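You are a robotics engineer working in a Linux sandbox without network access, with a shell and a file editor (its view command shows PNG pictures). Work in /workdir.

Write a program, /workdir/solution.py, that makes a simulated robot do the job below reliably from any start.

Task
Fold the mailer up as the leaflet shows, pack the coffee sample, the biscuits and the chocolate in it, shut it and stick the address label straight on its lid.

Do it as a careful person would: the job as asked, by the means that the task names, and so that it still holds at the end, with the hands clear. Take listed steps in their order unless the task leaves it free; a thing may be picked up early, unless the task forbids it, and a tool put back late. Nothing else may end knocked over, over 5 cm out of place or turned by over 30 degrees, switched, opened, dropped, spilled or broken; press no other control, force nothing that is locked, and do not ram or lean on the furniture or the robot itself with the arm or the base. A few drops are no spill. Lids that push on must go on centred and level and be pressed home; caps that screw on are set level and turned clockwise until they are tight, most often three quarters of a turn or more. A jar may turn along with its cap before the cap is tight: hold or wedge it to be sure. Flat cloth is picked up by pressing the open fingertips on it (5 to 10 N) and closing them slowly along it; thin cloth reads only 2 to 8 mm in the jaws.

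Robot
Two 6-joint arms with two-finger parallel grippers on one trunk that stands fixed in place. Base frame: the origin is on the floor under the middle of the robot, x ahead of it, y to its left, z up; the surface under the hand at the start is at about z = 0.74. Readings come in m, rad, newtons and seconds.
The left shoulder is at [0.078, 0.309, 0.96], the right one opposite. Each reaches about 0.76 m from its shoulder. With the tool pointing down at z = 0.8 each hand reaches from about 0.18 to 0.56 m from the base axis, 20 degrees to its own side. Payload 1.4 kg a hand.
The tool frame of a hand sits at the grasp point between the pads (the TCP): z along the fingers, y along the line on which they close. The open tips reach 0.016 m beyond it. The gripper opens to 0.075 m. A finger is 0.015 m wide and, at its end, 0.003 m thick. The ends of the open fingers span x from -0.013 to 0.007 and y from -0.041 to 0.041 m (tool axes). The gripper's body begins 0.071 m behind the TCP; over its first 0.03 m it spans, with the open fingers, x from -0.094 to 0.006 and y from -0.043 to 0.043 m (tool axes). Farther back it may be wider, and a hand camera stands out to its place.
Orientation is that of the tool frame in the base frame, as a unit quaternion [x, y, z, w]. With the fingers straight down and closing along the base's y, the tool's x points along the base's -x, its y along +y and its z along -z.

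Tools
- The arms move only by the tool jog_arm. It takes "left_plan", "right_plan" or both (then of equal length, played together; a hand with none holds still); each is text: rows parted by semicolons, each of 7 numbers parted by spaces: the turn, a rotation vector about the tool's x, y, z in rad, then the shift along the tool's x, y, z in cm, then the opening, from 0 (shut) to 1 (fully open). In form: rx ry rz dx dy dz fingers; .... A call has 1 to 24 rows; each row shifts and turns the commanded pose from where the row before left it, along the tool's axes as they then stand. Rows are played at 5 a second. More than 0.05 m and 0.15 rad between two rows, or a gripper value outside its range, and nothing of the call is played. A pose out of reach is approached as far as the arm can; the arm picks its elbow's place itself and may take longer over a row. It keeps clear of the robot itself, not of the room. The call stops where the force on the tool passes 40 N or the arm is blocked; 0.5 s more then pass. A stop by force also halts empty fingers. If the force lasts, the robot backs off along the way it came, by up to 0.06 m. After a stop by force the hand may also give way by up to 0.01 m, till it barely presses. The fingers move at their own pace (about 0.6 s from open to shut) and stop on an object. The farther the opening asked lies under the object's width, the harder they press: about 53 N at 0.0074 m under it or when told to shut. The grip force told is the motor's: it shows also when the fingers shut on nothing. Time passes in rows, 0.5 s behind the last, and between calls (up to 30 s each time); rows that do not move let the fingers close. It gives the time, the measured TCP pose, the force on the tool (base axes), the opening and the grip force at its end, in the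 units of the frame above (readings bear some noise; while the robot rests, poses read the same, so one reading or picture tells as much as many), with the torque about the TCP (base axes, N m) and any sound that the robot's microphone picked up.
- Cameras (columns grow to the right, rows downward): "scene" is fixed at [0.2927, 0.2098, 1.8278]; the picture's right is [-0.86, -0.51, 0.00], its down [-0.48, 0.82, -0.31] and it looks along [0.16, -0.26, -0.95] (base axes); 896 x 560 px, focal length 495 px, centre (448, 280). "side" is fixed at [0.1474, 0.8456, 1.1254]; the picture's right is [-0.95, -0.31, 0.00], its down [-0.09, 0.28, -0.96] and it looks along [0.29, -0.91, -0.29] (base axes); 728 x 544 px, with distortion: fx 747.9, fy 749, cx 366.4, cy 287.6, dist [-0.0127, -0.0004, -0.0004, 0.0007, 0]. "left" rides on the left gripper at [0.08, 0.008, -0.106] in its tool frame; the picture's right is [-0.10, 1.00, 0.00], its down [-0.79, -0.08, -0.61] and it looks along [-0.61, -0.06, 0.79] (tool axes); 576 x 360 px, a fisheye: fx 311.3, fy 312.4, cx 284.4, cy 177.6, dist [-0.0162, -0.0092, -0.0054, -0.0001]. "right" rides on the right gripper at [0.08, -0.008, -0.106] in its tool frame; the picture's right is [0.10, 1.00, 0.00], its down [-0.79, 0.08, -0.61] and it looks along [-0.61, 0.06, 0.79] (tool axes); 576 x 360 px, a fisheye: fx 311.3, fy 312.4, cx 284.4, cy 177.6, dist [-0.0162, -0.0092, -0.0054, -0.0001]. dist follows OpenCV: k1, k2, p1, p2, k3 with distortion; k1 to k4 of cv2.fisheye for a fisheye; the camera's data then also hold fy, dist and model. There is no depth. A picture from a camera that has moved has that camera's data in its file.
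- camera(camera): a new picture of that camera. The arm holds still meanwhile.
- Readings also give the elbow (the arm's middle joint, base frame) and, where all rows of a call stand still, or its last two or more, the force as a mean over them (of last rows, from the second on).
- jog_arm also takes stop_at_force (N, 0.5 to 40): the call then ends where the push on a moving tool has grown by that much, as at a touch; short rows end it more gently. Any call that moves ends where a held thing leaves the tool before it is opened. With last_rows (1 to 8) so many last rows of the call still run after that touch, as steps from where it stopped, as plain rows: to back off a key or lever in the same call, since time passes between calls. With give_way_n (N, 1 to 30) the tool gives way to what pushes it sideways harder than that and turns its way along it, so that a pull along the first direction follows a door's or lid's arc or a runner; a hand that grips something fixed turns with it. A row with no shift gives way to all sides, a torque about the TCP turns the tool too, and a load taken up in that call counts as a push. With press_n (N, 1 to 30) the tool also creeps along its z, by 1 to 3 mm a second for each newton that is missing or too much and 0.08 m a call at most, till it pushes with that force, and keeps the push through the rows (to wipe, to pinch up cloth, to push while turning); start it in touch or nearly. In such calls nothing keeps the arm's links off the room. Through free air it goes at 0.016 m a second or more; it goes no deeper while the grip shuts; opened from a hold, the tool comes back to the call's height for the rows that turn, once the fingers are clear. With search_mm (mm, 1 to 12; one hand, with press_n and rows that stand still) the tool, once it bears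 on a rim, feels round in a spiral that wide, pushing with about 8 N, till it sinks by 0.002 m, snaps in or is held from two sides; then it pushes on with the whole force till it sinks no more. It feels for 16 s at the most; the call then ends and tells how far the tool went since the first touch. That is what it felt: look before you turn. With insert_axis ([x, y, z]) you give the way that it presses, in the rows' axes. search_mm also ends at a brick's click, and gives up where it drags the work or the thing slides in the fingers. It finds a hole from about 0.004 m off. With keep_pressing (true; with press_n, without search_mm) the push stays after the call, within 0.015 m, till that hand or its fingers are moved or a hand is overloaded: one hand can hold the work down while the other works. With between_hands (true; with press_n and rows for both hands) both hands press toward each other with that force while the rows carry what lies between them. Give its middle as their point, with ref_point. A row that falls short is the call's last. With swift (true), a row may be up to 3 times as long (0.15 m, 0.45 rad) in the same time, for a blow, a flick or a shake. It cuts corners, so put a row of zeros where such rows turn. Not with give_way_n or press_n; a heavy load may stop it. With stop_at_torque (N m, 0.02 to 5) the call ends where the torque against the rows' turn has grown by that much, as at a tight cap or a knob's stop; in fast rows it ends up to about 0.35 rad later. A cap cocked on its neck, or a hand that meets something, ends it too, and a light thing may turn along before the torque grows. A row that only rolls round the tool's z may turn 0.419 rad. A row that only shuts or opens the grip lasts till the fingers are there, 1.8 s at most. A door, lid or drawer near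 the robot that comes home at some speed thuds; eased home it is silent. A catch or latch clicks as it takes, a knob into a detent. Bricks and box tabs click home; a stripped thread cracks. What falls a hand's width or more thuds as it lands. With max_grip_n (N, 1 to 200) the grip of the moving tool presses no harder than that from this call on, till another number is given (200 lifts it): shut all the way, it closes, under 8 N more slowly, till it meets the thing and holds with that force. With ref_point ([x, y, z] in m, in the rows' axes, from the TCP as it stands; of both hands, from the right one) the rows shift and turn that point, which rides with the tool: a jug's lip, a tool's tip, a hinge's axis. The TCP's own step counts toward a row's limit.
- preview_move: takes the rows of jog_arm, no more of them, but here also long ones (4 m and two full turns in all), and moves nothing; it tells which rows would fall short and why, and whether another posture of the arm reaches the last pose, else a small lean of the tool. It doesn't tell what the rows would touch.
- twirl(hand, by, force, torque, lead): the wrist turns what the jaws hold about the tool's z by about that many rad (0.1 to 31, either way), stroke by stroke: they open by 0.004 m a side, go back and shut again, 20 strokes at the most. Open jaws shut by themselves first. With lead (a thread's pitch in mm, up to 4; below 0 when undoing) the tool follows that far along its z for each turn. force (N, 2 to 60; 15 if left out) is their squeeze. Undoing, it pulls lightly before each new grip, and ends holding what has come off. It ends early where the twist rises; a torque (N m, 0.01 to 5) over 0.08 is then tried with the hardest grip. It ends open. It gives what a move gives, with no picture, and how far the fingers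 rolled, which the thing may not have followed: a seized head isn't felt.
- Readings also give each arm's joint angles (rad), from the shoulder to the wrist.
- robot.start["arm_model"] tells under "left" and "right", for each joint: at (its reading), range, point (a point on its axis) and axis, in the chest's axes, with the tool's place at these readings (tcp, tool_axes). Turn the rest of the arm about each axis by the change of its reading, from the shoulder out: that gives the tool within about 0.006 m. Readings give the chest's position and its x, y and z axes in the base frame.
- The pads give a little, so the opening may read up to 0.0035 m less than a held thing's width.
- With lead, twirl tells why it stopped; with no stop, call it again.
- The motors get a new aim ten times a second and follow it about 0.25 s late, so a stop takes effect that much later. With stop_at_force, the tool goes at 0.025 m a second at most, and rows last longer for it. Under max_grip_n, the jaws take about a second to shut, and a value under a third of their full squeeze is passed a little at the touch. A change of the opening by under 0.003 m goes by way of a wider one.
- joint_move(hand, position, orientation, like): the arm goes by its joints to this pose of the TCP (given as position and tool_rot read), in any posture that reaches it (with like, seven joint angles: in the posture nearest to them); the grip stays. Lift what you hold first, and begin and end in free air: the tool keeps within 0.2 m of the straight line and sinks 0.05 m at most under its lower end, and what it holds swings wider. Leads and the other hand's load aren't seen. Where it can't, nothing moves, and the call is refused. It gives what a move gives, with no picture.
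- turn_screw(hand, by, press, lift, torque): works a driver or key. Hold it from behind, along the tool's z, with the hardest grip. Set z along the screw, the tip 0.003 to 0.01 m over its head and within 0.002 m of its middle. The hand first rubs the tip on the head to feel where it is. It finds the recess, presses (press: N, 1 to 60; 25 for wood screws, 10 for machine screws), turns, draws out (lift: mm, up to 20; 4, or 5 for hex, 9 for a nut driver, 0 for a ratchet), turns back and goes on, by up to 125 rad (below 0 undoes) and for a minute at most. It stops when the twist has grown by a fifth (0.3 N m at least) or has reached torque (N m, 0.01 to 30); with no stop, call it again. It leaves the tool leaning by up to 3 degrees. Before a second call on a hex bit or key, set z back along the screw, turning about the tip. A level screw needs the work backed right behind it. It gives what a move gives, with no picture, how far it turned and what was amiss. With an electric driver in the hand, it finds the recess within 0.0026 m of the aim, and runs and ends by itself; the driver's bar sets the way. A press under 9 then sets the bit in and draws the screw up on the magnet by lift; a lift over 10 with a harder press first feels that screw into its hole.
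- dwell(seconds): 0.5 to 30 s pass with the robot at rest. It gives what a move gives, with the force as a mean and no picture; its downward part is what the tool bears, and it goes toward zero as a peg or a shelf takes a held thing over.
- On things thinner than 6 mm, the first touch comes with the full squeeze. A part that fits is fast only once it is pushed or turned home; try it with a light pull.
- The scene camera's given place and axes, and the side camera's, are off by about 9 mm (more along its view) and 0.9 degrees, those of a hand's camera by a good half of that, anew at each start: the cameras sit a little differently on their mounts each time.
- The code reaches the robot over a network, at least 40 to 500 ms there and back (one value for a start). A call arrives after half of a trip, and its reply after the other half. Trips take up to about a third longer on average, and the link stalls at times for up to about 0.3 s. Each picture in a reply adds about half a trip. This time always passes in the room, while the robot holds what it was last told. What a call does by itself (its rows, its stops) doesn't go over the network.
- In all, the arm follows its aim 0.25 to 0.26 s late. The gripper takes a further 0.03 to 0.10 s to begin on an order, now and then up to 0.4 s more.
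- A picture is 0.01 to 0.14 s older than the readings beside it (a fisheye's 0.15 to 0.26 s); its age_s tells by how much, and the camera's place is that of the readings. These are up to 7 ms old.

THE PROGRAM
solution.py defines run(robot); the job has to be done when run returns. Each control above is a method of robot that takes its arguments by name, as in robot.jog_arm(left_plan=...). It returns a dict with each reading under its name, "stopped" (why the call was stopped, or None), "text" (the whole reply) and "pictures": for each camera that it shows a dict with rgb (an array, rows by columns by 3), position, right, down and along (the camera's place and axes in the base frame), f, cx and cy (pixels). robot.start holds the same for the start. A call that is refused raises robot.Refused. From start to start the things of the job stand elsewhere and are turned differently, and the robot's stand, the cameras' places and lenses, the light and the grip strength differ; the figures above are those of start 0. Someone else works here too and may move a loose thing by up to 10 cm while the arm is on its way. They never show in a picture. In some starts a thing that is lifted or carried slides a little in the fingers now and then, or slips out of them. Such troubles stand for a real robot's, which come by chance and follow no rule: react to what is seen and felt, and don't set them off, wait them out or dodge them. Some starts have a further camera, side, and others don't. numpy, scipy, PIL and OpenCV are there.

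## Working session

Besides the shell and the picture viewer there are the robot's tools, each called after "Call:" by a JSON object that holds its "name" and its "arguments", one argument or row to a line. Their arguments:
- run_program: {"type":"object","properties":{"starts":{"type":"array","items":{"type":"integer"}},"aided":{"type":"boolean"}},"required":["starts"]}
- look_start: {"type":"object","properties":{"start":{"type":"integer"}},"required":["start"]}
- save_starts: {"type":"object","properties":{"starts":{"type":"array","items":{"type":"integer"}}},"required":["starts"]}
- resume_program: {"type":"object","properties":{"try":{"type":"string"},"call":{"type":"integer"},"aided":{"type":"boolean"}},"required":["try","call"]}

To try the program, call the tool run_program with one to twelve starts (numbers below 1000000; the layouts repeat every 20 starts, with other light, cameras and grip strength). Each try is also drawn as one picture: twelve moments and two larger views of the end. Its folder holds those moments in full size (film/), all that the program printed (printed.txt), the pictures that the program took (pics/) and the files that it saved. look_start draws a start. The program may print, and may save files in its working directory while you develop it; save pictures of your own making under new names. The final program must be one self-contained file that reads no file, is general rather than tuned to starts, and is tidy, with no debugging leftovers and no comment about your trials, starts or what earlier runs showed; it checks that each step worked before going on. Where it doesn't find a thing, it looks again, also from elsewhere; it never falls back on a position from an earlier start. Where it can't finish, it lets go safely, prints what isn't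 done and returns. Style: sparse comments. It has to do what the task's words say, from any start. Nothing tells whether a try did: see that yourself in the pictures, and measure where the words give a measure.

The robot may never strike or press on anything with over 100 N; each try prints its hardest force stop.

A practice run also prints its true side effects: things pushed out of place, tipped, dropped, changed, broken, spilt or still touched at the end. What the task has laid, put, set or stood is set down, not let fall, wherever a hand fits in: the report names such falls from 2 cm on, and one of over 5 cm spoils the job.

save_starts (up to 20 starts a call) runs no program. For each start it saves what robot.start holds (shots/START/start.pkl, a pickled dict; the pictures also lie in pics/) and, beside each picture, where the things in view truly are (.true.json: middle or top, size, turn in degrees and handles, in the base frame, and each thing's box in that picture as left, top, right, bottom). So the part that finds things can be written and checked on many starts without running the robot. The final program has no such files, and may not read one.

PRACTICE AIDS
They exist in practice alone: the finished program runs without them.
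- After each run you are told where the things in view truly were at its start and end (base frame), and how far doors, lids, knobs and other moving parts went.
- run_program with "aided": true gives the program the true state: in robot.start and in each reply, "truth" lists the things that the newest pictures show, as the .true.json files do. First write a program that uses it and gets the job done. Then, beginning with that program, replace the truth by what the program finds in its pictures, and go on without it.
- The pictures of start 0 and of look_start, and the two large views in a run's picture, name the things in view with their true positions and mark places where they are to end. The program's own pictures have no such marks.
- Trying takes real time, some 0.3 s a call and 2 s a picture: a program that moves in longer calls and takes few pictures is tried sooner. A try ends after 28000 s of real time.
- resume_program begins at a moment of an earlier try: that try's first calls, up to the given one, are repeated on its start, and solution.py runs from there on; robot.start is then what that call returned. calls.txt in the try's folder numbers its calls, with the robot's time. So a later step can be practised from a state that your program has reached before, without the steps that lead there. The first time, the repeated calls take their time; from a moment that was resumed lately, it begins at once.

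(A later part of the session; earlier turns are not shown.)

Call:
{"name": "run_program", "arguments": {
  "starts": [42,43,46,47,51,56,58,59,45,40,49,50],
  "aided": true
}}

```text
start 42: the program ran to its end; ended at 115 s after 114 calls; force stops 0; side effects: gift label is still touched; picture: runs/086_start42/film.png
truly, at the start (base frame, m): mailer middle [0.31, -0.223, 0.741], turned -116.0 degrees; coffee sample middle [0.422, 0.21, 0.756], turned -101.0 degrees; mailer inside top [0.314, -0.225, 0.743], turned -116.0 degrees; biscuits middle [0.513, 0.182, 0.756], turned -110.0 degrees; chocolate middle [0.603, 0.166, 0.756], turned -102.0 degrees; address label middle [0.403, -0.541, 0.815], turned -65.0 degrees; mailer back wall middle [0.395, -0.265, 0.741], turned to -0.0 degrees (shut 90.0, open 0.0); mailer right back ear middle [0.342, -0.369, 0.741], turned to 0.0 degrees (shut 90.0, open 0.0); mailer left back ear middle [0.445, -0.16, 0.741], turned to 0.0 degrees (shut 90.0, open 0.0); mailer lid middle [0.478, -0.306, 0.741], turned to -0.0 degrees (shut 90.0, open 0.0); mailer right outer wall middle [0.253, -0.339, 0.741], turned to -0.0 degrees (shut 90.0, open 0.0); mailer left outer wall middle [0.367, -0.108, 0.741], turned to -0.0 degrees (shut 90.0, open 0.0); mailer front wall middle [0.225, -0.182, 0.741], turned to 0.0 degrees (shut 90.0, open 0.0); green t-shirt middle [0.453, 0.433, 0.784]; mailer right lid wing middle [0.431, -0.403, 0.741], turned to 0.0 degrees (shut 90.0, open 0.0); mailer right wall top middle [0.236, -0.374, 0.741], turned to 0.0 degrees (shut 90.0, open 0.0)
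truly, at the end (base frame, m): mailer middle [0.31, -0.223, 0.741], turned -116.0 degrees; coffee sample middle [0.422, 0.21, 0.756], turned -101.0 degrees; mailer inside top [0.314, -0.225, 0.743], turned -116.0 degrees; biscuits middle [0.513, 0.182, 0.756], turned -110.0 degrees; chocolate middle [0.603, 0.166, 0.756], turned -102.0 degrees; address label middle [0.389, -0.024, 0.843], turned -73.0 degrees; mailer left wall top middle [0.384, -0.073, 0.741], turned to 0.0 degrees (shut 90.0, open 0.0); mailer left inner wall middle [0.4, -0.038, 0.741], turned to 0.0 degrees (shut 90.0, open 0.0); mailer left outer wall middle [0.367, -0.108, 0.741], turned to -0.0 degrees (shut 90.0, open 0.0); mailer left front ear middle [0.277, -0.078, 0.741], turned to -0.0 degrees (shut 90.0, open 0.0); mailer left back ear middle [0.445, -0.16, 0.741], turned to 0.0 degrees (shut 90.0, open 0.0); mailer front wall middle [0.225, -0.182, 0.741], turned to 0.0 degrees (shut 90.0, open 0.0); mailer back wall middle [0.395, -0.265, 0.741], turned to -0.0 degrees (shut 90.0, open 0.0); mailer left lid wing middle [0.526, -0.208, 0.741], turned to 0.0 degrees (shut 90.0, open 0.0); green t-shirt middle [0.453, 0.433, 0.784]; gift goods board middle [0.514, 0.186, 0.744], turned -105.0 degrees
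truly, parts that move: mailer back wall turns from 90 (shut) to 0 (open) degrees: -0 at the start, -0 to -0 on the way, -0 at the end; mailer right back ear turns from 90 (shut) to 0 (open) degrees: 0 at the start, 0 to 0 on the way, 0 at the end; mailer left back ear turns from 90 (shut) to 0 (open) degrees: 0 at the start, 0 to 0 on the way, 0 at the end; mailer lid turns from 90 (shut) to 0 (open) degrees: -0 at the start, -0 to -0 on the way, -0 at the end; mailer right outer wall turns from 90 (shut) to 0 (open) degrees: -0 at the start, -0 to -0 on the way, -0 at the end; mailer left outer wall turns from 90 (shut) to 0 (open) degrees: -0 at the start, -0 to -0 on the way, -0 at the end; mailer front wall turns from 90 (shut) to 0 (open) degrees: 0 at the start, 0 to 0 on the way, 0 at the end; mailer right lid wing turns from 90 (shut) to 0 (open) degrees: 0 at the start, 0 to 0 on the way, 0 at the end

start 43: the program ran to its end; ended at 111 s after 108 calls; force stops 0; side effects: gift label is still touched; picture: runs/086_start43/film.png
truly, at the start (base frame, m): mailer middle [0.389, -0.06, 0.741], turned -69.0 degrees; coffee sample middle [0.573, 0.361, 0.756], turned 107.0 degrees; mailer inside top [0.393, -0.059, 0.743], turned -69.0 degrees; biscuits middle [0.48, 0.343, 0.756], turned 98.0 degrees; chocolate middle [0.392, 0.315, 0.756], turned 106.0 degrees; address label middle [0.471, -0.403, 0.815], turned -60.0 degrees; mailer front wall middle [0.301, -0.093, 0.741], turned to 0.0 degrees (shut 90.0, open 0.0); mailer left front ear middle [0.261, 0.016, 0.741], turned to -0.0 degrees (shut 90.0, open 0.0); mailer right front ear middle [0.343, -0.202, 0.741], turned to -0.0 degrees (shut 90.0, open 0.0); mailer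 left outer wall middle [0.344, 0.061, 0.741], turned to -0.0 degrees (shut 90.0, open 0.0); mailer right outer wall middle [0.435, -0.181, 0.741], turned to -0.0 degrees (shut 90.0, open 0.0); mailer back wall middle [0.478, -0.027, 0.741], turned to -0.0 degrees (shut 90.0, open 0.0); mailer left wall top middle [0.33, 0.097, 0.741], turned to 0.0 degrees (shut 90.0, open 0.0); mailer right wall top middle [0.448, -0.217, 0.741], turned to 0.0 degrees (shut 90.0, open 0.0); mailer left back ear middle [0.435, 0.082, 0.741], turned to 0.0 degrees (shut 90.0, open 0.0); mailer right back ear middle [0.517, -0.136, 0.741], turned to 0.0 degrees (shut 90.0, open 0.0)
truly, at the end (base frame, m): mailer middle [0.389, -0.06, 0.741], turned -69.0 degrees; coffee sample middle [0.573, 0.361, 0.756], turned 107.0 degrees; mailer inside top [0.393, -0.059, 0.743], turned -69.0 degrees; biscuits middle [0.48, 0.343, 0.756], turned 98.0 degrees; chocolate middle [0.392, 0.315, 0.756], turned 106.0 degrees; address label middle [0.388, -0.033, 0.845], turned -74.0 degrees; mailer front wall middle [0.301, -0.093, 0.741], turned to 0.0 degrees (shut 90.0, open 0.0); mailer left outer wall middle [0.344, 0.061, 0.741], turned to -0.0 degrees (shut 90.0, open 0.0); mailer left front ear middle [0.261, 0.016, 0.741], turned to -0.0 degrees (shut 90.0, open 0.0); mailer back wall middle [0.478, -0.027, 0.741], turned to -0.0 degrees (shut 90.0, open 0.0); mailer left wall top middle [0.33, 0.097, 0.741], turned to 0.0 degrees (shut 90.0, open 0.0); mailer left back ear middle [0.435, 0.082, 0.741], turned to 0.0 degrees (shut 90.0, open 0.0); mailer right front ear middle [0.343, -0.202, 0.741], turned to -0.0 degrees (shut 90.0, open 0.0); mailer right outer wall middle [0.435,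 -0.181, 0.741], turned to -0.0 degrees (shut 90.0, open 0.0); mailer left inner wall middle [0.317, 0.133, 0.741], turned to 0.0 degrees (shut 90.0, open 0.0); mailer right back ear middle [0.517, -0.136, 0.741], turned to 0.0 degrees (shut 90.0, open 0.0)
truly, parts that move: mailer front wall turns from 90 (shut) to 0 (open) degrees: 0 at the start, 0 to 0 on the way, 0 at the end; mailer left front ear turns from 90 (shut) to 0 (open) degrees: -0 at the start, -0 to -0 on the way, -0 at the end; mailer right front ear turns from 90 (shut) to 0 (open) degrees: -0 at the start, -0 to -0 on the way, -0 at the end; mailer left outer wall turns from 90 (shut) to 0 (open) degrees: -0 at the start, -0 to -0 on the way, -0 at the end; mailer right outer wall turns from 90 (shut) to 0 (open) degrees: -0 at the start, -0 to -0 on the way, -0 at the end; mailer back wall turns from 90 (shut) to 0 (open) degrees: -0 at the start, -0 to -0 on the way, -0 at the end; mailer left wall top turns from 90 (shut) to 0 (open) degrees: 0 at the start, 0 to 0 on the way, 0 at the end; mailer right wall top turns from 90 (shut) to 0 (open) degrees: 0 at the start, 0 to 0 on the way, 0 at the end

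start 46: the program ran to its end; ended at 103 s after 107 calls; force stops 0; side effects: gift label is still touched; picture: runs/086_start46/film.png
truly, at the start (base frame, m): mailer middle [0.3, -0.075, 0.741], turned -123.0 degrees; coffee sample middle [0.523, 0.312, 0.756], turned -99.0 degrees; mailer inside top [0.303, -0.077, 0.743], turned -123.0 degrees; biscuits middle [0.615, 0.287, 0.756], turned -108.0 degrees; chocolate middle [0.706, 0.274, 0.756], turned -100.0 degrees; address label middle [0.381, -0.434, 0.815], turned -83.0 degrees; mailer back wall middle [0.379, -0.126, 0.741], turned to -0.0 degrees (shut 90.0, open 0.0); mailer right outer wall middle [0.23, -0.184, 0.741], turned to -0.0 degrees (shut 90.0, open 0.0); mailer right back ear middle [0.315, -0.223, 0.741], turned to 0.0 degrees (shut 90.0, open 0.0); mailer front wall middle [0.22, -0.024, 0.741], turned to 0.0 degrees (shut 90.0, open 0.0); mailer left back ear middle [0.441, -0.027, 0.741], turned to 0.0 degrees (shut 90.0, open 0.0); mailer left outer wall middle [0.369, 0.034, 0.741], turned to -0.0 degrees (shut 90.0, open 0.0); mailer right wall top middle [0.209, -0.217, 0.741], turned to 0.0 degrees (shut 90.0, open 0.0); mailer right front ear middle [0.158, -0.123, 0.741], turned to -0.0 degrees (shut 90.0, open 0.0); mailer lid middle [0.458, -0.176, 0.741], turned to -0.0 degrees (shut 90.0, open 0.0); mailer left front ear middle [0.284, 0.073, 0.741], turned to -0.0 degrees (shut 90.0, open 0.0)
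truly, at the end (base frame, m): mailer middle [0.3, -0.075, 0.741], turned -123.0 degrees; coffee sample middle [0.523, 0.312, 0.756], turned -99.0 degrees; mailer inside top [0.303, -0.077, 0.743], turned -123.0 degrees; biscuits middle [0.615, 0.287, 0.756], turned -108.0 degrees; chocolate middle [0.706, 0.274, 0.756], turned -100.0 degrees; address label middle [0.382, -0.037, 0.849], turned -90.0 degrees; mailer left outer wall middle [0.369, 0.034, 0.741], turned to -0.0 degrees (shut 90.0, open 0.0); mailer back wall middle [0.379, -0.126, 0.741], turned to -0.0 degrees (shut 90.0, open 0.0); mailer left back ear middle [0.441, -0.027, 0.741], turned to 0.0 degrees (shut 90.0, open 0.0); mailer left wall top middle [0.39, 0.066, 0.741], turned to 0.0 degrees (shut 90.0, open 0.0); mailer front wall middle [0.22, -0.024, 0.741], turned to 0.0 degrees (shut 90.0, open 0.0); mailer left front ear middle [0.284, 0.073, 0.741], turned to -0.0 degrees (shut 90.0, open 0.0); mailer left inner wall middle [0.411, 0.098, 0.741], turned to 0.0 degrees (shut 90.0, open 0.0); mailer left lid wing middle [0.516, -0.085, 0.741], turned to 0.0 degrees (shut 90.0, open 0.0); mailer lid middle [0.458, -0.176, 0.741], turned to -0.0 degrees (shut 90.0, open 0.0); mailer right back ear middle [0.315, -0.223, 0.741], turned to 0.0 degrees (shut 90.0, open 0.0)
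truly, parts that move: mailer back wall turns from 90 (shut) to 0 (open) degrees: -0 at the start, -0 to -0 on the way, -0 at the end; mailer right outer wall turns from 90 (shut) to 0 (open) degrees: -0 at the start, -0 to -0 on the way, -0 at the end; mailer right back ear turns from 90 (shut) to 0 (open) degrees: 0 at the start, 0 to 0 on the way, 0 at the end; mailer front wall turns from 90 (shut) to 0 (open) degrees: 0 at the start, 0 to 0 on the way, 0 at the end; mailer left back ear turns from 90 (shut) to 0 (open) degrees: 0 at the start, 0 to 0 on the way, 0 at the end; mailer left outer wall turns from 90 (shut) to 0 (open) degrees: -0 at the start, -0 to -0 on the way, -0 at the end; mailer right wall top turns from 90 (shut) to 0 (open) degrees: 0 at the start, 0 to 0 on the way, 0 at the end; mailer right front ear turns from 90 (shut) to 0 (open) degrees: -0 at the start, -0 to -0 on the way, -0 at the end

start 47: the program ran to its end; ended at 108 s after 102 calls; force stops 0; side effects: gift label is still touched; picture: runs/086_start47/film.png
truly, at the start (base frame, m): mailer middle [0.322, -0.022, 0.741], turned -114.0 degrees; coffee sample middle [0.489, 0.388, 0.756], turned -88.0 degrees; mailer inside top [0.326, -0.024, 0.743], turned -114.0 degrees; biscuits middle [0.584, 0.381, 0.756], turned -97.0 degrees; chocolate middle [0.676, 0.386, 0.756], turned -89.0 degrees; address label middle [0.384, -0.337, 0.815], turned -62.0 degrees; mailer front wall middle [0.236, 0.016, 0.741], turned to 0.0 degrees (shut 90.0, open 0.0); mailer right front ear middle [0.19, -0.091, 0.741], turned to -0.0 degrees (shut 90.0, open 0.0); mailer right outer wall middle [0.271, -0.14, 0.741], turned to -0.0 degrees (shut 90.0,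 open 0.0); mailer back wall middle [0.409, -0.06, 0.741], turned to -0.0 degrees (shut 90.0, open 0.0); mailer right wall top middle [0.255, -0.176, 0.741], turned to 0.0 degrees (shut 90.0, open 0.0); mailer left front ear middle [0.284, 0.122, 0.741], turned to -0.0 degrees (shut 90.0, open 0.0); mailer right back ear middle [0.361, -0.166, 0.741], turned to 0.0 degrees (shut 90.0, open 0.0); mailer left outer wall middle [0.374, 0.096, 0.741], turned to -0.0 degrees (shut 90.0, open 0.0); mailer right inner wall middle [0.24, -0.211, 0.741], turned to 0.0 degrees (shut 90.0, open 0.0); mailer left back ear middle [0.454, 0.047, 0.741], turned to 0.0 degrees (shut 90.0, open 0.0)
truly, at the end (base frame, m): mailer middle [0.322, -0.022, 0.741], turned -114.0 degrees; coffee sample middle [0.489, 0.388, 0.756], turned -88.0 degrees; mailer inside top [0.326, -0.024, 0.743], turned -114.0 degrees; biscuits middle [0.584, 0.381, 0.756], turned -97.0 degrees; chocolate middle [0.676, 0.386, 0.756], turned -89.0 degrees; address label middle [0.393, -0.032, 0.852], turned -90.0 degrees; mailer back wall middle [0.409, -0.06, 0.741], turned to -0.0 degrees (shut 90.0, open 0.0); mailer left back ear middle [0.454, 0.047, 0.741], turned to 0.0 degrees (shut 90.0, open 0.0); mailer right back ear middle [0.361, -0.166, 0.741], turned to 0.0 degrees (shut 90.0, open 0.0); mailer left outer wall middle [0.374, 0.096, 0.741], turned to -0.0 degrees (shut 90.0, open 0.0); mailer right outer wall middle [0.271, -0.14, 0.741], turned to -0.0 degrees (shut 90.0, open 0.0); mailer front wall middle [0.236, 0.016, 0.741], turned to 0.0 degrees (shut 90.0, open 0.0); mailer lid middle [0.494, -0.097, 0.741], turned to -0.0 degrees (shut 90.0, open 0.0); mailer left wall top middle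 [0.39, 0.132, 0.741], turned to 0.0 degrees (shut 90.0, open 0.0); mailer right wall top middle [0.255, -0.176, 0.741], turned to 0.0 degrees (shut 90.0, open 0.0); mailer left front ear middle [0.284, 0.122, 0.741], turned to -0.0 degrees (shut 90.0, open 0.0)
truly, parts that move: mailer front wall turns from 90 (shut) to 0 (open) degrees: 0 at the start, 0 to 0 on the way, 0 at the end; mailer right front ear turns from 90 (shut) to 0 (open) degrees: -0 at the start, -0 to -0 on the way, -0 at the end; mailer right outer wall turns from 90 (shut) to 0 (open) degrees: -0 at the start, -0 to -0 on the way, -0 at the end; mailer back wall turns from 90 (shut) to 0 (open) degrees: -0 at the start, -0 to -0 on the way, -0 at the end; mailer right wall top turns from 90 (shut) to 0 (open) degrees: 0 at the start, 0 to 0 on the way, 0 at the end; mailer left front ear turns from 90 (shut) to 0 (open) degrees: -0 at the start, -0 to -0 on the way, -0 at the end; mailer right back ear turns from 90 (shut) to 0 (open) degrees: 0 at the start, 0 to 0 on the way, 0 at the end; mailer left outer wall turns from 90 (shut) to 0 (open) degrees: -0 at the start, -0 to -0 on the way, -0 at the end

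start 51: the program ran to its end; ended at 101 s after 107 calls; force stops 0; side effects: gift label is still touched; picture: runs/086_start51/film.png
truly, at the start (base frame, m): mailer middle [0.346, -0.016, 0.741], turned -73.0 degrees; coffee sample middle [0.522, 0.393, 0.756], turned -93.0 degrees; mailer inside top [0.35, -0.015, 0.743], turned -73.0 degrees; biscuits middle [0.616, 0.378, 0.756], turned -102.0 degrees; chocolate middle [0.708, 0.374, 0.756], turned -94.0 degrees; address label middle [0.42, -0.34, 0.815], turned -62.0 degrees; mailer front wall middle [0.256, -0.044, 0.741], turned to 0.0 degrees (shut 90.0, open 0.0); mailer right front ear middle [0.292, -0.155, 0.741], turned to -0.0 degrees (shut 90.0, open 0.0); mailer right outer wall middle [0.385, -0.139, 0.741], turned to -0.0 degrees (shut 90.0, open 0.0); mailer left front ear middle [0.222, 0.067, 0.741], turned to -0.0 degrees (shut 90.0, open 0.0); mailer right wall top middle [0.396, -0.176, 0.741], turned to 0.0 degrees (shut 90.0, open 0.0); mailer left outer wall middle [0.308, 0.107, 0.741], turned to -0.0 degrees (shut 90.0, open 0.0); mailer back wall middle [0.436, 0.012, 0.741], turned to -0.0 degrees (shut 90.0, open 0.0); mailer right inner wall middle [0.408, -0.213, 0.741], turned to 0.0 degrees (shut 90.0, open 0.0); mailer right back ear middle [0.47, -0.099, 0.741], turned to 0.0 degrees (shut 90.0, open 0.0); mailer left wall top middle [0.296, 0.144, 0.741], turned to 0.0 degrees (shut 90.0, open 0.0)
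truly, at the end (base frame, m): mailer middle [0.346, -0.016, 0.741], turned -73.0 degrees; coffee sample middle [0.522, 0.393, 0.756], turned -93.0 degrees; mailer inside top [0.35, -0.015, 0.743], turned -73.0 degrees; biscuits middle [0.616, 0.378, 0.756], turned -102.0 degrees; chocolate middle [0.708, 0.374, 0.756], turned -94.0 degrees; address label middle [0.393, -0.034, 0.851], turned -74.0 degrees; mailer back wall middle [0.436, 0.012, 0.741], turned to -0.0 degrees (shut 90.0, open 0.0); mailer right outer wall middle [0.385, -0.139, 0.741], turned to -0.0 degrees (shut 90.0, open 0.0); mailer front wall middle [0.256, -0.044, 0.741], turned to 0.0 degrees (shut 90.0, open 0.0); mailer right back ear middle [0.47, -0.099, 0.741], turned to 0.0 degrees (shut 90.0, open 0.0); mailer right front ear middle [0.292, -0.155, 0.741], turned to -0.0 degrees (shut 90.0, open 0.0); mailer right wall top middle [0.396, -0.176, 0.741], turned to 0.0 degrees (shut 90.0, open 0.0); mailer left outer wall middle [0.308, 0.107, 0.741], turned to -0.0 degrees (shut 90.0, open 0.0); mailer left back ear middle [0.4, 0.123, 0.741], turned to 0.0 degrees (shut 90.0, open 0.0); mailer right inner wall middle [0.408, -0.213, 0.741], turned to 0.0 degrees (shut 90.0, open 0.0); mailer lid middle [0.525, 0.04, 0.741], turned to -0.0 degrees (shut 90.0, open 0.0)
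truly, parts that move: mailer front wall turns from 90 (shut) to 0 (open) degrees: 0 at the start, 0 to 0 on the way, 0 at the end; mailer right front ear turns from 90 (shut) to 0 (open) degrees: -0 at the start, -0 to -0 on the way, -0 at the end; mailer right outer wall turns from 90 (shut) to 0 (open) degrees: -0 at the start, -0 to -0 on the way, -0 at the end; mailer left front ear turns from 90 (shut) to 0 (open) degrees: -0 at the start, -0 to -0 on the way, -0 at the end; mailer right wall top turns from 90 (shut) to 0 (open) degrees: 0 at the start, 0 to 0 on the way, 0 at the end; mailer left outer wall turns from 90 (shut) to 0 (open) degrees: -0 at the start, -0 to -0 on the way, -0 at the end; mailer back wall turns from 90 (shut) to 0 (open) degrees: -0 at the start, -0 to -0 on the way, -0 at the end; mailer right inner wall turns from 90 (shut) to 0 (open) degrees: 0 at the start, 0 to 0 on the way, 0 at the end

start 56: the program ran to its end; ended at 111 s after 105 calls; force stops 0; side effects: gift label is still touched; picture: runs/086_start56/film.png
truly, at the start (base frame, m): mailer middle [0.439, -0.052, 0.741], turned -69.0 degrees; coffee sample middle [0.438, 0.303, 0.756], turned -91.0 degrees; mailer inside top [0.443, -0.051, 0.743], turned -69.0 degrees; biscuits middle [0.532, 0.291, 0.756], turned -100.0 degrees; chocolate middle [0.625, 0.291, 0.756], turned -92.0 degrees; address label middle [0.488, -0.376, 0.815], turned -94.0 degrees; mailer front wall middle [0.351, -0.086, 0.741], turned to 0.0 degrees (shut 90.0, open 0.0); mailer right front ear middle [0.394, -0.194, 0.741], turned to -0.0 degrees (shut 90.0, open 0.0); mailer left front ear middle [0.31, 0.023, 0.741], turned to -0.0 degrees (shut 90.0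, open 0.0); mailer right outer wall middle [0.486, -0.172, 0.741], turned to -0.0 degrees (shut 90.0, open 0.0); mailer left outer wall middle [0.392, 0.068, 0.741], turned to -0.0 degrees (shut 90.0, open 0.0); mailer right wall top middle [0.5, -0.209, 0.741], turned to 0.0 degrees (shut 90.0, open 0.0); mailer left wall top middle [0.378, 0.104, 0.741], turned to 0.0 degrees (shut 90.0, open 0.0); green t-shirt middle [0.553, 0.583, 0.784]; mailer back wall middle [0.527, -0.018, 0.741], turned to -0.0 degrees (shut 90.0, open 0.0); mailer right inner wall middle [0.514, -0.244, 0.741], turned to 0.0 degrees (shut 90.0, open 0.0)
truly, at the end (base frame, m): mailer middle [0.439, -0.052, 0.741], turned -69.0 degrees; coffee sample middle [0.438, 0.303, 0.756], turned -91.0 degrees; mailer inside top [0.443, -0.051, 0.743], turned -69.0 degrees; biscuits middle [0.532, 0.291, 0.756], turned -100.0 degrees; chocolate middle [0.625, 0.291, 0.756], turned -92.0 degrees; address label middle [0.396, -0.034, 0.845], turned -90.0 degrees; mailer front wall middle [0.351, -0.086, 0.741], turned to 0.0 degrees (shut 90.0, open 0.0); mailer left front ear middle [0.31, 0.023, 0.741], turned to -0.0 degrees (shut 90.0, open 0.0); mailer left outer wall middle [0.392, 0.068, 0.741], turned to -0.0 degrees (shut 90.0, open 0.0); mailer left wall top middle [0.378, 0.104, 0.741], turned to 0.0 degrees (shut 90.0, open 0.0); mailer right front ear middle [0.394, -0.194, 0.741], turned to -0.0 degrees (shut 90.0, open 0.0); mailer back wall middle [0.527, -0.018, 0.741], turned to -0.0 degrees (shut 90.0, open 0.0); mailer left inner wall middle [0.365, 0.14, 0.741], turned to 0.0 degrees (shut 90.0, open 0.0); mailer left back ear middle [0.484, 0.09, 0.741], turned to 0.0 degrees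 (shut 90.0, open 0.0); mailer right outer wall middle [0.486, -0.172, 0.741], turned to -0.0 degrees (shut 90.0, open 0.0); mailer right wall top middle [0.5, -0.209, 0.741], turned to 0.0 degrees (shut 90.0, open 0.0)
truly, parts that move: mailer front wall turns from 90 (shut) to 0 (open) degrees: 0 at the start, 0 to 0 on the way, 0 at the end; mailer right front ear turns from 90 (shut) to 0 (open) degrees: -0 at the start, -0 to -0 on the way, -0 at the end; mailer left front ear turns from 90 (shut) to 0 (open) degrees: -0 at the start, -0 to -0 on the way, -0 at the end; mailer right outer wall turns from 90 (shut) to 0 (open) degrees: -0 at the start, -0 to -0 on the way, -0 at the end; mailer left outer wall turns from 90 (shut) to 0 (open) degrees: -0 at the start, -0 to -0 on the way, -0 at the end; mailer right wall top turns from 90 (shut) to 0 (open) degrees: 0 at the start, 0 to 0 on the way, 0 at the end; mailer left wall top turns from 90 (shut) to 0 (open) degrees: 0 at the start, 0 to 0 on the way, 0 at the end; mailer back wall turns from 90 (shut) to 0 (open) degrees: -0 at the start, -0 to -0 on the way, -0 at the end

start 58: the program ran to its end; ended at 105 s after 103 calls; force stops 0; side effects: gift label is still touched; picture: runs/086_start58/film.png
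truly, at the start (base frame, m): mailer middle [0.405, -0.13, 0.741], turned -111.0 degrees; coffee sample middle [0.736, 0.199, 0.756], turned 79.0 degrees; mailer inside top [0.409, -0.132, 0.743], turned -111.0 degrees; biscuits middle [0.645, 0.228, 0.756], turned 70.0 degrees; chocolate middle [0.554, 0.245, 0.756], turned 78.0 degrees; address label middle [0.475, -0.491, 0.815], turned -107.0 degrees; mailer right outer wall middle [0.359, -0.251, 0.741], turned to -0.0 degrees (shut 90.0, open 0.0); mailer right front ear middle [0.277, -0.206, 0.741], turned to -0.0 degrees (shut 90.0, open 0.0); mailer right wall top middle [0.345, -0.287, 0.741], turned to 0.0 degrees (shut 90.0, open 0.0); mailer front wall middle [0.317, -0.097, 0.741], turned to 0.0 degrees (shut 90.0, open 0.0); mailer right inner wall middle [0.332, -0.323, 0.741], turned to 0.0 degrees (shut 90.0, open 0.0); mailer right back ear middle [0.451, -0.272, 0.741], turned to 0.0 degrees (shut 90.0, open 0.0); mailer back wall middle [0.494, -0.164, 0.741], turned to -0.0 degrees (shut 90.0, open 0.0); mailer left front ear middle [0.359, 0.012, 0.741], turned to -0.0 degrees (shut 90.0, open 0.0); mailer left outer wall middle [0.451, -0.01, 0.741], turned to -0.0 degrees (shut 90.0, open 0.0); mailer right lid wing middle [0.542, -0.298, 0.741], turned to 0.0 degrees (shut 90.0, open 0.0)
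truly, at the end (base frame, m): mailer middle [0.405, -0.13, 0.741], turned -111.0 degrees; coffee sample middle [0.736, 0.199, 0.756], turned 79.0 degrees; mailer inside top [0.409, -0.132, 0.743], turned -111.0 degrees; biscuits middle [0.645, 0.228, 0.756], turned 70.0 degrees; chocolate middle [0.554, 0.245, 0.756], turned 78.0 degrees; address label middle [0.392, -0.037, 0.841], turned -90.0 degrees; mailer left front ear middle [0.359, 0.012, 0.741], turned to -0.0 degrees (shut 90.0, open 0.0); mailer front wall middle [0.317, -0.097, 0.741], turned to 0.0 degrees (shut 90.0, open 0.0); mailer left outer wall middle [0.451, -0.01, 0.741], turned to -0.0 degrees (shut 90.0, open 0.0); mailer left wall top middle [0.465, 0.027, 0.741], turned to 0.0 degrees (shut 90.0, open 0.0); mailer left inner wall middle [0.478, 0.063, 0.741], turned to 0.0 degrees (shut 90.0, open 0.0); mailer left back ear middle [0.533, -0.054, 0.741], turned to 0.0 degrees (shut 90.0, open 0.0); mailer back wall middle [0.494, -0.164, 0.741], turned to -0.0 degrees (shut 90.0, open 0.0); mailer right front ear middle [0.277, -0.206, 0.741], turned to -0.0 degrees (shut 90.0, open 0.0); mailer right outer wall middle [0.359, -0.251, 0.741], turned to -0.0 degrees (shut 90.0, open 0.0); mailer right wall top middle [0.345, -0.287, 0.741], turned to 0.0 degrees (shut 90.0, open 0.0)
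truly, parts that move: mailer right outer wall turns from 90 (shut) to 0 (open) degrees: -0 at the start, -0 to -0 on the way, -0 at the end; mailer right front ear turns from 90 (shut) to 0 (open) degrees: -0 at the start, -0 to -0 on the way, -0 at the end; mailer right wall top turns from 90 (shut) to 0 (open) degrees: 0 at the start, 0 to 0 on the way, 0 at the end; mailer front wall turns from 90 (shut) to 0 (open) degrees: 0 at the start, 0 to 0 on the way, 0 at the end; mailer right inner wall turns from 90 (shut) to 0 (open) degrees: 0 at the start, 0 to 0 on the way, 0 at the end; mailer right back ear turns from 90 (shut) to 0 (open) degrees: 0 at the start, 0 to 0 on the way, 0 at the end; mailer back wall turns from 90 (shut) to 0 (open) degrees: -0 at the start, -0 to -0 on the way, -0 at the end; mailer left front ear turns from 90 (shut) to 0 (open) degrees: -0 at the start, -0 to -0 on the way, -0 at the end

start 59: the program ran to its end; ended at 93 s after 99 calls; force stops 0; side effects: gift label is still touched; picture: runs/086_start59/film.png
truly, at the start (base frame, m): mailer middle [0.437, 0.015, 0.741], turned -65.0 degrees; coffee sample middle [0.433, 0.36, 0.756], turned -76.0 degrees; mailer inside top [0.44, 0.017, 0.743], turned -65.0 degrees; biscuits middle [0.528, 0.373, 0.756], turned -85.0 degrees; chocolate middle [0.617, 0.397, 0.756], turned -77.0 degrees; address label middle [0.506, -0.313, 0.815], turned -104.0 degrees; mailer front wall middle [0.352, -0.026, 0.741], turned to 0.0 degrees (shut 90.0, open 0.0); mailer left front ear middle [0.303, 0.08, 0.741], turned to -0.0 degrees (shut 90.0, open 0.0); mailer right front ear middle [0.403, -0.13, 0.741], turned to -0.0 degrees (shut 90.0, open 0.0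); green t-shirt middle [0.553, 0.633, 0.784]; mailer left outer wall middle [0.381, 0.131, 0.741], turned to -0.0 degrees (shut 90.0, open 0.0); mailer right outer wall middle [0.492, -0.102, 0.741], turned to -0.0 degrees (shut 90.0, open 0.0); mailer left wall top middle [0.365, 0.166, 0.741], turned to 0.0 degrees (shut 90.0, open 0.0); mailer right wall top middle [0.509, -0.137, 0.741], turned to 0.0 degrees (shut 90.0, open 0.0); mailer left inner wall middle [0.348, 0.201, 0.741], turned to 0.0 degrees (shut 90.0, open 0.0); gift goods board middle [0.527, 0.377, 0.744], turned -80.0 degrees
truly, at the end (base frame, m): mailer middle [0.437, 0.015, 0.741], turned -65.0 degrees; coffee sample middle [0.433, 0.36, 0.756], turned -76.0 degrees; mailer inside top [0.44, 0.017, 0.743], turned -65.0 degrees; biscuits middle [0.528, 0.373, 0.756], turned -85.0 degrees; chocolate middle [0.617, 0.397, 0.756], turned -77.0 degrees; address label middle [0.385, -0.031, 0.847], turned -91.0 degrees; mailer front wall middle [0.352, -0.026, 0.741], turned to 0.0 degrees (shut 90.0, open 0.0); mailer right front ear middle [0.403, -0.13, 0.741], turned to -0.0 degrees (shut 90.0, open 0.0); mailer left front ear middle [0.303, 0.08, 0.741], turned to -0.0 degrees (shut 90.0, open 0.0); mailer right outer wall middle [0.492, -0.102, 0.741], turned to -0.0 degrees (shut 90.0, open 0.0); mailer left outer wall middle [0.381, 0.131, 0.741], turned to -0.0 degrees (shut 90.0, open 0.0); mailer right wall top middle [0.509, -0.137, 0.741], turned to 0.0 degrees (shut 90.0, open 0.0); mailer back wall middle [0.522, 0.056, 0.741], turned to -0.0 degrees (shut 90.0, open 0.0); mailer left wall top middle [0.365, 0.166, 0.741], turned to 0.0 degrees (shut 90.0, open 0.0); mailer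 right back ear middle [0.571, -0.05, 0.741], turned to 0.0 degrees (shut 90.0, open 0.0); mailer right inner wall middle [0.526, -0.171, 0.741], turned to 0.0 degrees (shut 90.0, open 0.0)
truly, parts that move: mailer front wall turns from 90 (shut) to 0 (open) degrees: 0 at the start, 0 to 0 on the way, 0 at the end; mailer left front ear turns from 90 (shut) to 0 (open) degrees: -0 at the start, -0 to -0 on the way, -0 at the end; mailer right front ear turns from 90 (shut) to 0 (open) degrees: -0 at the start, -0 to -0 on the way, -0 at the end; mailer left outer wall turns from 90 (shut) to 0 (open) degrees: -0 at the start, -0 to -0 on the way, -0 at the end; mailer right outer wall turns from 90 (shut) to 0 (open) degrees: -0 at the start, -0 to -0 on the way, -0 at the end; mailer left wall top turns from 90 (shut) to 0 (open) degrees: 0 at the start, 0 to 0 on the way, 0 at the end; mailer right wall top turns from 90 (shut) to 0 (open) degrees: 0 at the start, 0 to 0 on the way, 0 at the end; mailer left inner wall turns from 90 (shut) to 0 (open) degrees: 0 at the start, 0 to 0 on the way, 0 at the end

start 45: the program ran to its end; ended at 63 s after 45 calls; force stops 0; side effects: none; picture: runs/086_start45/film.png
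truly, at the start (base frame, m): mailer middle [0.358, -0.097, 0.741], turned -55.0 degrees; coffee sample middle [0.616, 0.315, 0.756], turned 92.0 degrees; mailer inside top [0.361, -0.094, 0.743], turned -55.0 degrees; biscuits middle [0.521, 0.322, 0.756], turned 83.0 degrees; chocolate middle [0.429, 0.319, 0.756], turned 91.0 degrees; address label middle [0.428, -0.431, 0.815], turned -99.0 degrees; mailer front wall middle [0.281, -0.151, 0.741], turned to 0.0 degrees (shut 90.0, open 0.0); mailer right front ear middle [0.35, -0.246, 0.741], turned to -0.0 degrees (shut 90.0, open 0.0); mailer left front ear middle [0.215, -0.056, 0.741], turned to -0.0 degrees (shut 90.0, open 0.0); mailer right outer wall middle [0.433, -0.202, 0.741], turned to -0.0 degrees (shut 90.0, open 0.0); mailer left outer wall middle [0.283, 0.008, 0.741], turned to -0.0 degrees (shut 90.0, open 0.0); mailer back wall middle [0.435, -0.042, 0.741], turned to -0.0 degrees (shut 90.0, open 0.0); green t-shirt middle [0.452, 0.533, 0.784]; mailer right wall top middle [0.455, -0.233, 0.741], turned to 0.0 degrees (shut 90.0, open 0.0); mailer left wall top middle [0.261, 0.04, 0.741], turned to 0.0 degrees (shut 90.0, open 0.0); mailer right back ear middle [0.501, -0.137, 0.741], turned to 0.0 degrees (shut 90.0, open 0.0)
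truly, at the end (base frame, m): mailer middle [0.358, -0.097, 0.741], turned -55.0 degrees; coffee sample middle [0.616, 0.315, 0.756], turned 92.0 degrees; mailer inside top [0.361, -0.094, 0.743], turned -55.0 degrees; biscuits middle [0.521, 0.322, 0.756], turned 83.0 degrees; chocolate middle [0.429, 0.319, 0.756], turned 91.0 degrees; address label middle [0.428, -0.431, 0.815], turned -99.0 degrees; label feeder middle [0.468, -0.438, 0.777], turned -99.0 degrees; mailer right front ear middle [0.35, -0.246, 0.741], turned to -0.0 degrees (shut 90.0, open 0.0); green t-shirt middle [0.452, 0.533, 0.784]; mailer right inner wall middle [0.477, -0.265, 0.741], turned to 0.0 degrees (shut 90.0, open 0.0); mailer right wall top middle [0.455, -0.233, 0.741], turned to 0.0 degrees (shut 90.0, open 0.0); mailer front wall middle [0.281, -0.151, 0.741], turned to 0.0 degrees (shut 90.0, open 0.0); mailer right outer wall middle [0.433, -0.202, 0.741], turned to -0.0 degrees (shut 90.0, open 0.0); gift goods board middle [0.521, 0.318, 0.744], turned 88.0 degrees; mailer left inner wall middle [0.238, 0.071, 0.741], turned to 0.0 degrees (shut 90.0, open 0.0); mailer right back ear middle [0.501, -0.137, 0.741], turned to 0.0 degrees (shut 90.0, open 0.0)
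truly, parts that move: mailer front wall turns from 90 (shut) to 0 (open) degrees: 0 at the start, 0 to 0 on the way, 0 at the end; mailer right front ear turns from 90 (shut) to 0 (open) degrees: -0 at the start, -0 to -0 on the way, -0 at the end; mailer left front ear turns from 90 (shut) to 0 (open) degrees: -0 at the start, -0 to -0 on the way, -0 at the end; mailer right outer wall turns from 90 (shut) to 0 (open) degrees: -0 at the start, -0 to -0 on the way, -0 at the end; mailer left outer wall turns from 90 (shut) to 0 (open) degrees: -0 at the start, -0 to -0 on the way, -0 at the end; mailer back wall turns from 90 (shut) to 0 (open) degrees: -0 at the start, -0 to -0 on the way, -0 at the end; mailer right wall top turns from 90 (shut) to 0 (open) degrees: 0 at the start, 0 to 0 on the way, 0 at the end; mailer left wall top turns from 90 (shut) to 0 (open) degrees: 0 at the start, 0 to 0 on the way, 0 at the end
CRASH

start 40: the program ran to its end; ended at 118 s after 111 calls; force stops 0; side effects: gift label is still touched; picture: runs/086_start40/film.png
truly, at the start (base frame, m): mailer middle [0.339, -0.143, 0.741], turned -95.0 degrees; coffee sample middle [0.573, 0.112, 0.756], turned 2.0 degrees; mailer inside top [0.343, -0.143, 0.743], turned -95.0 degrees; biscuits middle [0.581, 0.207, 0.756], turned -7.0 degrees; chocolate middle [0.577, 0.299, 0.756], turned 1.0 degrees; address label middle [0.425, -0.49, 0.815], turned -104.0 degrees; mailer front wall middle [0.245, -0.134, 0.741], turned to 0.0 degrees (shut 90.0, open 0.0); mailer right front ear middle [0.236, -0.25, 0.741], turned to -0.0 degrees (shut 90.0, open 0.0); mailer right outer wall middle [0.327, -0.271, 0.741], turned to -0.0 degrees (shut 90.0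, open 0.0); mailer back wall middle [0.433, -0.152, 0.741], turned to -0.0 degrees (shut 90.0, open 0.0); mailer left front ear middle [0.257, -0.019, 0.741], turned to -0.0 degrees (shut 90.0, open 0.0); mailer right wall top middle [0.324, -0.31, 0.741], turned to 0.0 degrees (shut 90.0, open 0.0); mailer left outer wall middle [0.351, -0.014, 0.741], turned to -0.0 degrees (shut 90.0, open 0.0); mailer right back ear middle [0.421, -0.267, 0.741], turned to 0.0 degrees (shut 90.0, open 0.0); green t-shirt middle [0.503, 0.483, 0.784]; mailer right inner wall middle [0.32, -0.348, 0.741], turned to 0.0 degrees (shut 90.0, open 0.0)
truly, at the end (base frame, m): mailer middle [0.339, -0.143, 0.741], turned -95.0 degrees; coffee sample middle [0.573, 0.112, 0.756], turned 2.0 degrees; mailer inside top [0.343, -0.143, 0.743], turned -95.0 degrees; biscuits middle [0.581, 0.207, 0.756], turned -7.0 degrees; chocolate middle [0.577, 0.299, 0.756], turned 1.0 degrees; address label middle [0.388, -0.034, 0.849], turned -91.0 degrees; mailer left outer wall middle [0.351, -0.014, 0.741], turned to -0.0 degrees (shut 90.0, open 0.0); mailer left wall top middle [0.355, 0.024, 0.741], turned to 0.0 degrees (shut 90.0, open 0.0); mailer left back ear middle [0.443, -0.036, 0.741], turned to 0.0 degrees (shut 90.0, open 0.0); mailer left inner wall middle [0.358, 0.062, 0.741], turned to 0.0 degrees (shut 90.0, open 0.0); mailer left front ear middle [0.257, -0.019, 0.741], turned to -0.0 degrees (shut 90.0, open 0.0); mailer back wall middle [0.433, -0.152, 0.741], turned to -0.0 degrees (shut 90.0, open 0.0); mailer front wall middle [0.245, -0.134, 0.741], turned to 0.0 degrees (shut 90.0, open 0.0); mailer left lid wing middle [0.536, -0.052, 0.741], turned to 0.0 degrees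 (shut 90.0, open 0.0); mailer lid middle [0.526, -0.16, 0.741], turned to -0.0 degrees (shut 90.0, open 0.0); mailer right outer wall middle [0.327, -0.271, 0.741], turned to -0.0 degrees (shut 90.0, open 0.0)
truly, parts that move: mailer front wall turns from 90 (shut) to 0 (open) degrees: 0 at the start, 0 to 0 on the way, 0 at the end; mailer right front ear turns from 90 (shut) to 0 (open) degrees: -0 at the start, -0 to -0 on the way, -0 at the end; mailer right outer wall turns from 90 (shut) to 0 (open) degrees: -0 at the start, -0 to -0 on the way, -0 at the end; mailer back wall turns from 90 (shut) to 0 (open) degrees: -0 at the start, -0 to -0 on the way, -0 at the end; mailer left front ear turns from 90 (shut) to 0 (open) degrees: -0 at the start, -0 to -0 on the way, -0 at the end; mailer right wall top turns from 90 (shut) to 0 (open) degrees: 0 at the start, 0 to 0 on the way, 0 at the end; mailer left outer wall turns from 90 (shut) to 0 (open) degrees: -0 at the start, -0 to -0 on the way, -0 at the end; mailer right back ear turns from 90 (shut) to 0 (open) degrees: 0 at the start, 0 to 0 on the way, 0 at the end

start 49: the program ran to its end; ended at 87 s after 90 calls; force stops 0; side effects: gift label is still touched; picture: runs/086_start49/film.png
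truly, at the start (base frame, m): mailer middle [0.292, -0.099, 0.741], turned -63.0 degrees; coffee sample middle [0.614, 0.277, 0.756], turned 85.0 degrees; mailer inside top [0.296, -0.097, 0.743], turned -63.0 degrees; biscuits middle [0.521, 0.296, 0.756], turned 76.0 degrees; chocolate middle [0.429, 0.304, 0.756], turned 84.0 degrees; address label middle [0.453, -0.426, 0.815], turned -126.0 degrees; mailer front wall middle [0.208, -0.141, 0.741], turned to 0.0 degrees (shut 90.0, open 0.0); mailer left outer wall middle [0.234, 0.016, 0.741], turned to -0.0 degrees (shut 90.0, open 0.0); mailer left front ear middle [0.157, -0.037, 0.741], turned to -0.0 degrees (shut 90.0, open 0.0); mailer back wall middle [0.377, -0.056, 0.741], turned to -0.0 degrees (shut 90.0, open 0.0); mailer right front ear middle [0.261, -0.245, 0.741], turned to -0.0 degrees (shut 90.0, open 0.0); mailer right outer wall middle [0.35, -0.214, 0.741], turned to -0.0 degrees (shut 90.0, open 0.0); mailer left wall top middle [0.217, 0.051, 0.741], turned to 0.0 degrees (shut 90.0, open 0.0); green t-shirt middle [0.452, 0.533, 0.784]; mailer left back ear middle [0.323, 0.047, 0.741], turned to 0.0 degrees (shut 90.0, open 0.0); mailer right back ear middle [0.428, -0.161, 0.741], turned to 0.0 degrees (shut 90.0, open 0.0)
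truly, at the end (base frame, m): mailer middle [0.292, -0.099, 0.741], turned -63.0 degrees; coffee sample middle [0.614, 0.277, 0.756], turned 85.0 degrees; mailer inside top [0.296, -0.097, 0.743], turned -63.0 degrees; biscuits middle [0.521, 0.296, 0.756], turned 76.0 degrees; chocolate middle [0.429, 0.304, 0.756], turned 84.0 degrees; address label middle [0.387, -0.03, 0.841], turned -90.0 degrees; mailer back wall middle [0.377, -0.056, 0.741], turned to -0.0 degrees (shut 90.0, open 0.0); mailer left back ear middle [0.323, 0.047, 0.741], turned to 0.0 degrees (shut 90.0, open 0.0); mailer lid middle [0.46, -0.015, 0.741], turned to -0.0 degrees (shut 90.0, open 0.0); mailer left outer wall middle [0.234, 0.016, 0.741], turned to -0.0 degrees (shut 90.0, open 0.0); mailer left lid wing middle [0.411, 0.082, 0.741], turned to 0.0 degrees (shut 90.0, open 0.0); mailer right back ear middle [0.428, -0.161, 0.741], turned to 0.0 degrees (shut 90.0, open 0.0); mailer left wall top middle [0.217, 0.051, 0.741], turned to 0.0 degrees (shut 90.0, open 0.0); mailer right lid wing middle [0.508, -0.111, 0.741], turned to 0.0 degrees (shut 90.0, open 0.0); mailer front wall middle [0.208, -0.141, 0.741], turned to 0.0 degrees (shut 90.0, open 0.0); mailer right outer wall middle [0.35, -0.214, 0.741], turned to -0.0 degrees (shut 90.0, open 0.0)
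truly, parts that move: mailer front wall turns from 90 (shut) to 0 (open) degrees: 0 at the start, 0 to 0 on the way, 0 at the end; mailer left outer wall turns from 90 (shut) to 0 (open) degrees: -0 at the start, -0 to -0 on the way, -0 at the end; mailer left front ear turns from 90 (shut) to 0 (open) degrees: -0 at the start, -0 to -0 on the way, -0 at the end; mailer back wall turns from 90 (shut) to 0 (open) degrees: -0 at the start, -0 to -0 on the way, -0 at the end; mailer right front ear turns from 90 (shut) to 0 (open) degrees: -0 at the start, -0 to -0 on the way, -0 at the end; mailer right outer wall turns from 90 (shut) to 0 (open) degrees: -0 at the start, -0 to -0 on the way, -0 at the end; mailer left wall top turns from 90 (shut) to 0 (open) degrees: 0 at the start, 0 to 0 on the way, 0 at the end; mailer left back ear turns from 90 (shut) to 0 (open) degrees: 0 at the start, 0 to 0 on the way, 0 at the end

start 50: the program ran to its end; ended at 106 s after 109 calls; force stops 0; side effects: gift label is still touched; picture: runs/086_start50/film.png
truly, at the start (base frame, m): mailer middle [0.414, -0.094, 0.741], turned -84.0 degrees; coffee sample middle [0.616, 0.3, 0.756], turned 85.0 degrees; mailer inside top [0.418, -0.094, 0.743], turned -84.0 degrees; biscuits middle [0.523, 0.319, 0.756], turned 76.0 degrees; chocolate middle [0.431, 0.327, 0.756], turned 84.0 degrees; address label middle [0.471, -0.459, 0.815], turned -85.0 degrees; mailer left inner wall middle [0.393, 0.111, 0.741], turned to 0.0 degrees (shut 90.0, open 0.0); mailer left wall top middle [0.397, 0.073, 0.741], turned to 0.0 degrees (shut 90.0, open 0.0); mailer left front ear middle [0.31, 0.012, 0.741], turned to -0.0 degrees (shut 90.0, open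 0.0); mailer left outer wall middle [0.401, 0.034, 0.741], turned to -0.0 degrees (shut 90.0, open 0.0); label feeder middle [0.511, -0.455, 0.777], turned -85.0 degrees; mailer right inner wall middle [0.436, -0.299, 0.741], turned to 0.0 degrees (shut 90.0, open 0.0); mailer right front ear middle [0.334, -0.22, 0.741], turned to -0.0 degrees (shut 90.0, open 0.0); mailer right wall top middle [0.432, -0.261, 0.741], turned to 0.0 degrees (shut 90.0, open 0.0); mailer left back ear middle [0.495, 0.031, 0.741], turned to 0.0 degrees (shut 90.0, open 0.0); mailer front wall middle [0.321, -0.104, 0.741], turned to 0.0 degrees (shut 90.0, open 0.0)
truly, at the end (base frame, m): mailer middle [0.414, -0.094, 0.741], turned -84.0 degrees; coffee sample middle [0.616, 0.3, 0.756], turned 85.0 degrees; mailer inside top [0.418, -0.094, 0.743], turned -84.0 degrees; biscuits middle [0.523, 0.319, 0.756], turned 76.0 degrees; chocolate middle [0.431, 0.327, 0.756], turned 84.0 degrees; address label middle [0.393, -0.04, 0.844], turned -90.0 degrees; mailer left front ear middle [0.31, 0.012, 0.741], turned to -0.0 degrees (shut 90.0, open 0.0); mailer front wall middle [0.321, -0.104, 0.741], turned to 0.0 degrees (shut 90.0, open 0.0); mailer left outer wall middle [0.401, 0.034, 0.741], turned to -0.0 degrees (shut 90.0, open 0.0); mailer left wall top middle [0.397, 0.073, 0.741], turned to 0.0 degrees (shut 90.0, open 0.0); mailer left inner wall middle [0.393, 0.111, 0.741], turned to 0.0 degrees (shut 90.0, open 0.0); mailer left back ear middle [0.495, 0.031, 0.741], turned to 0.0 degrees (shut 90.0, open 0.0); mailer back wall middle [0.508, -0.084, 0.741], turned to -0.0 degrees (shut 90.0, open 0.0); mailer right front ear middle [0.334, -0.22, 0.741], turned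 to -0.0 degrees (shut 90.0, open 0.0); mailer right outer wall middle [0.428, -0.222, 0.741], turned to -0.0 degrees (shut 90.0, open 0.0); mailer right back ear middle [0.519, -0.2, 0.741], turned to 0.0 degrees (shut 90.0, open 0.0)
truly, parts that move: mailer left inner wall turns from 90 (shut) to 0 (open) degrees: 0 at the start, 0 to 0 on the way, 0 at the end; mailer left wall top turns from 90 (shut) to 0 (open) degrees: 0 at the start, 0 to 0 on the way, 0 at the end; mailer left front ear turns from 90 (shut) to 0 (open) degrees: -0 at the start, -0 to -0 on the way, -0 at the end; mailer left outer wall turns from 90 (shut) to 0 (open) degrees: -0 at the start, -0 to -0 on the way, -0 at the end; mailer right inner wall turns from 90 (shut) to 0 (open) degrees: 0 at the start, 0 to 0 on the way, 0 at the end; mailer right front ear turns from 90 (shut) to 0 (open) degrees: -0 at the start, -0 to -0 on the way, -0 at the end; mailer right wall top turns from 90 (shut) to 0 (open) degrees: 0 at the start, 0 to 0 on the way, 0 at the end; mailer left back ear turns from 90 (shut) to 0 (open) degrees: 0 at the start, 0 to 0 on the way, 0 at the end
```

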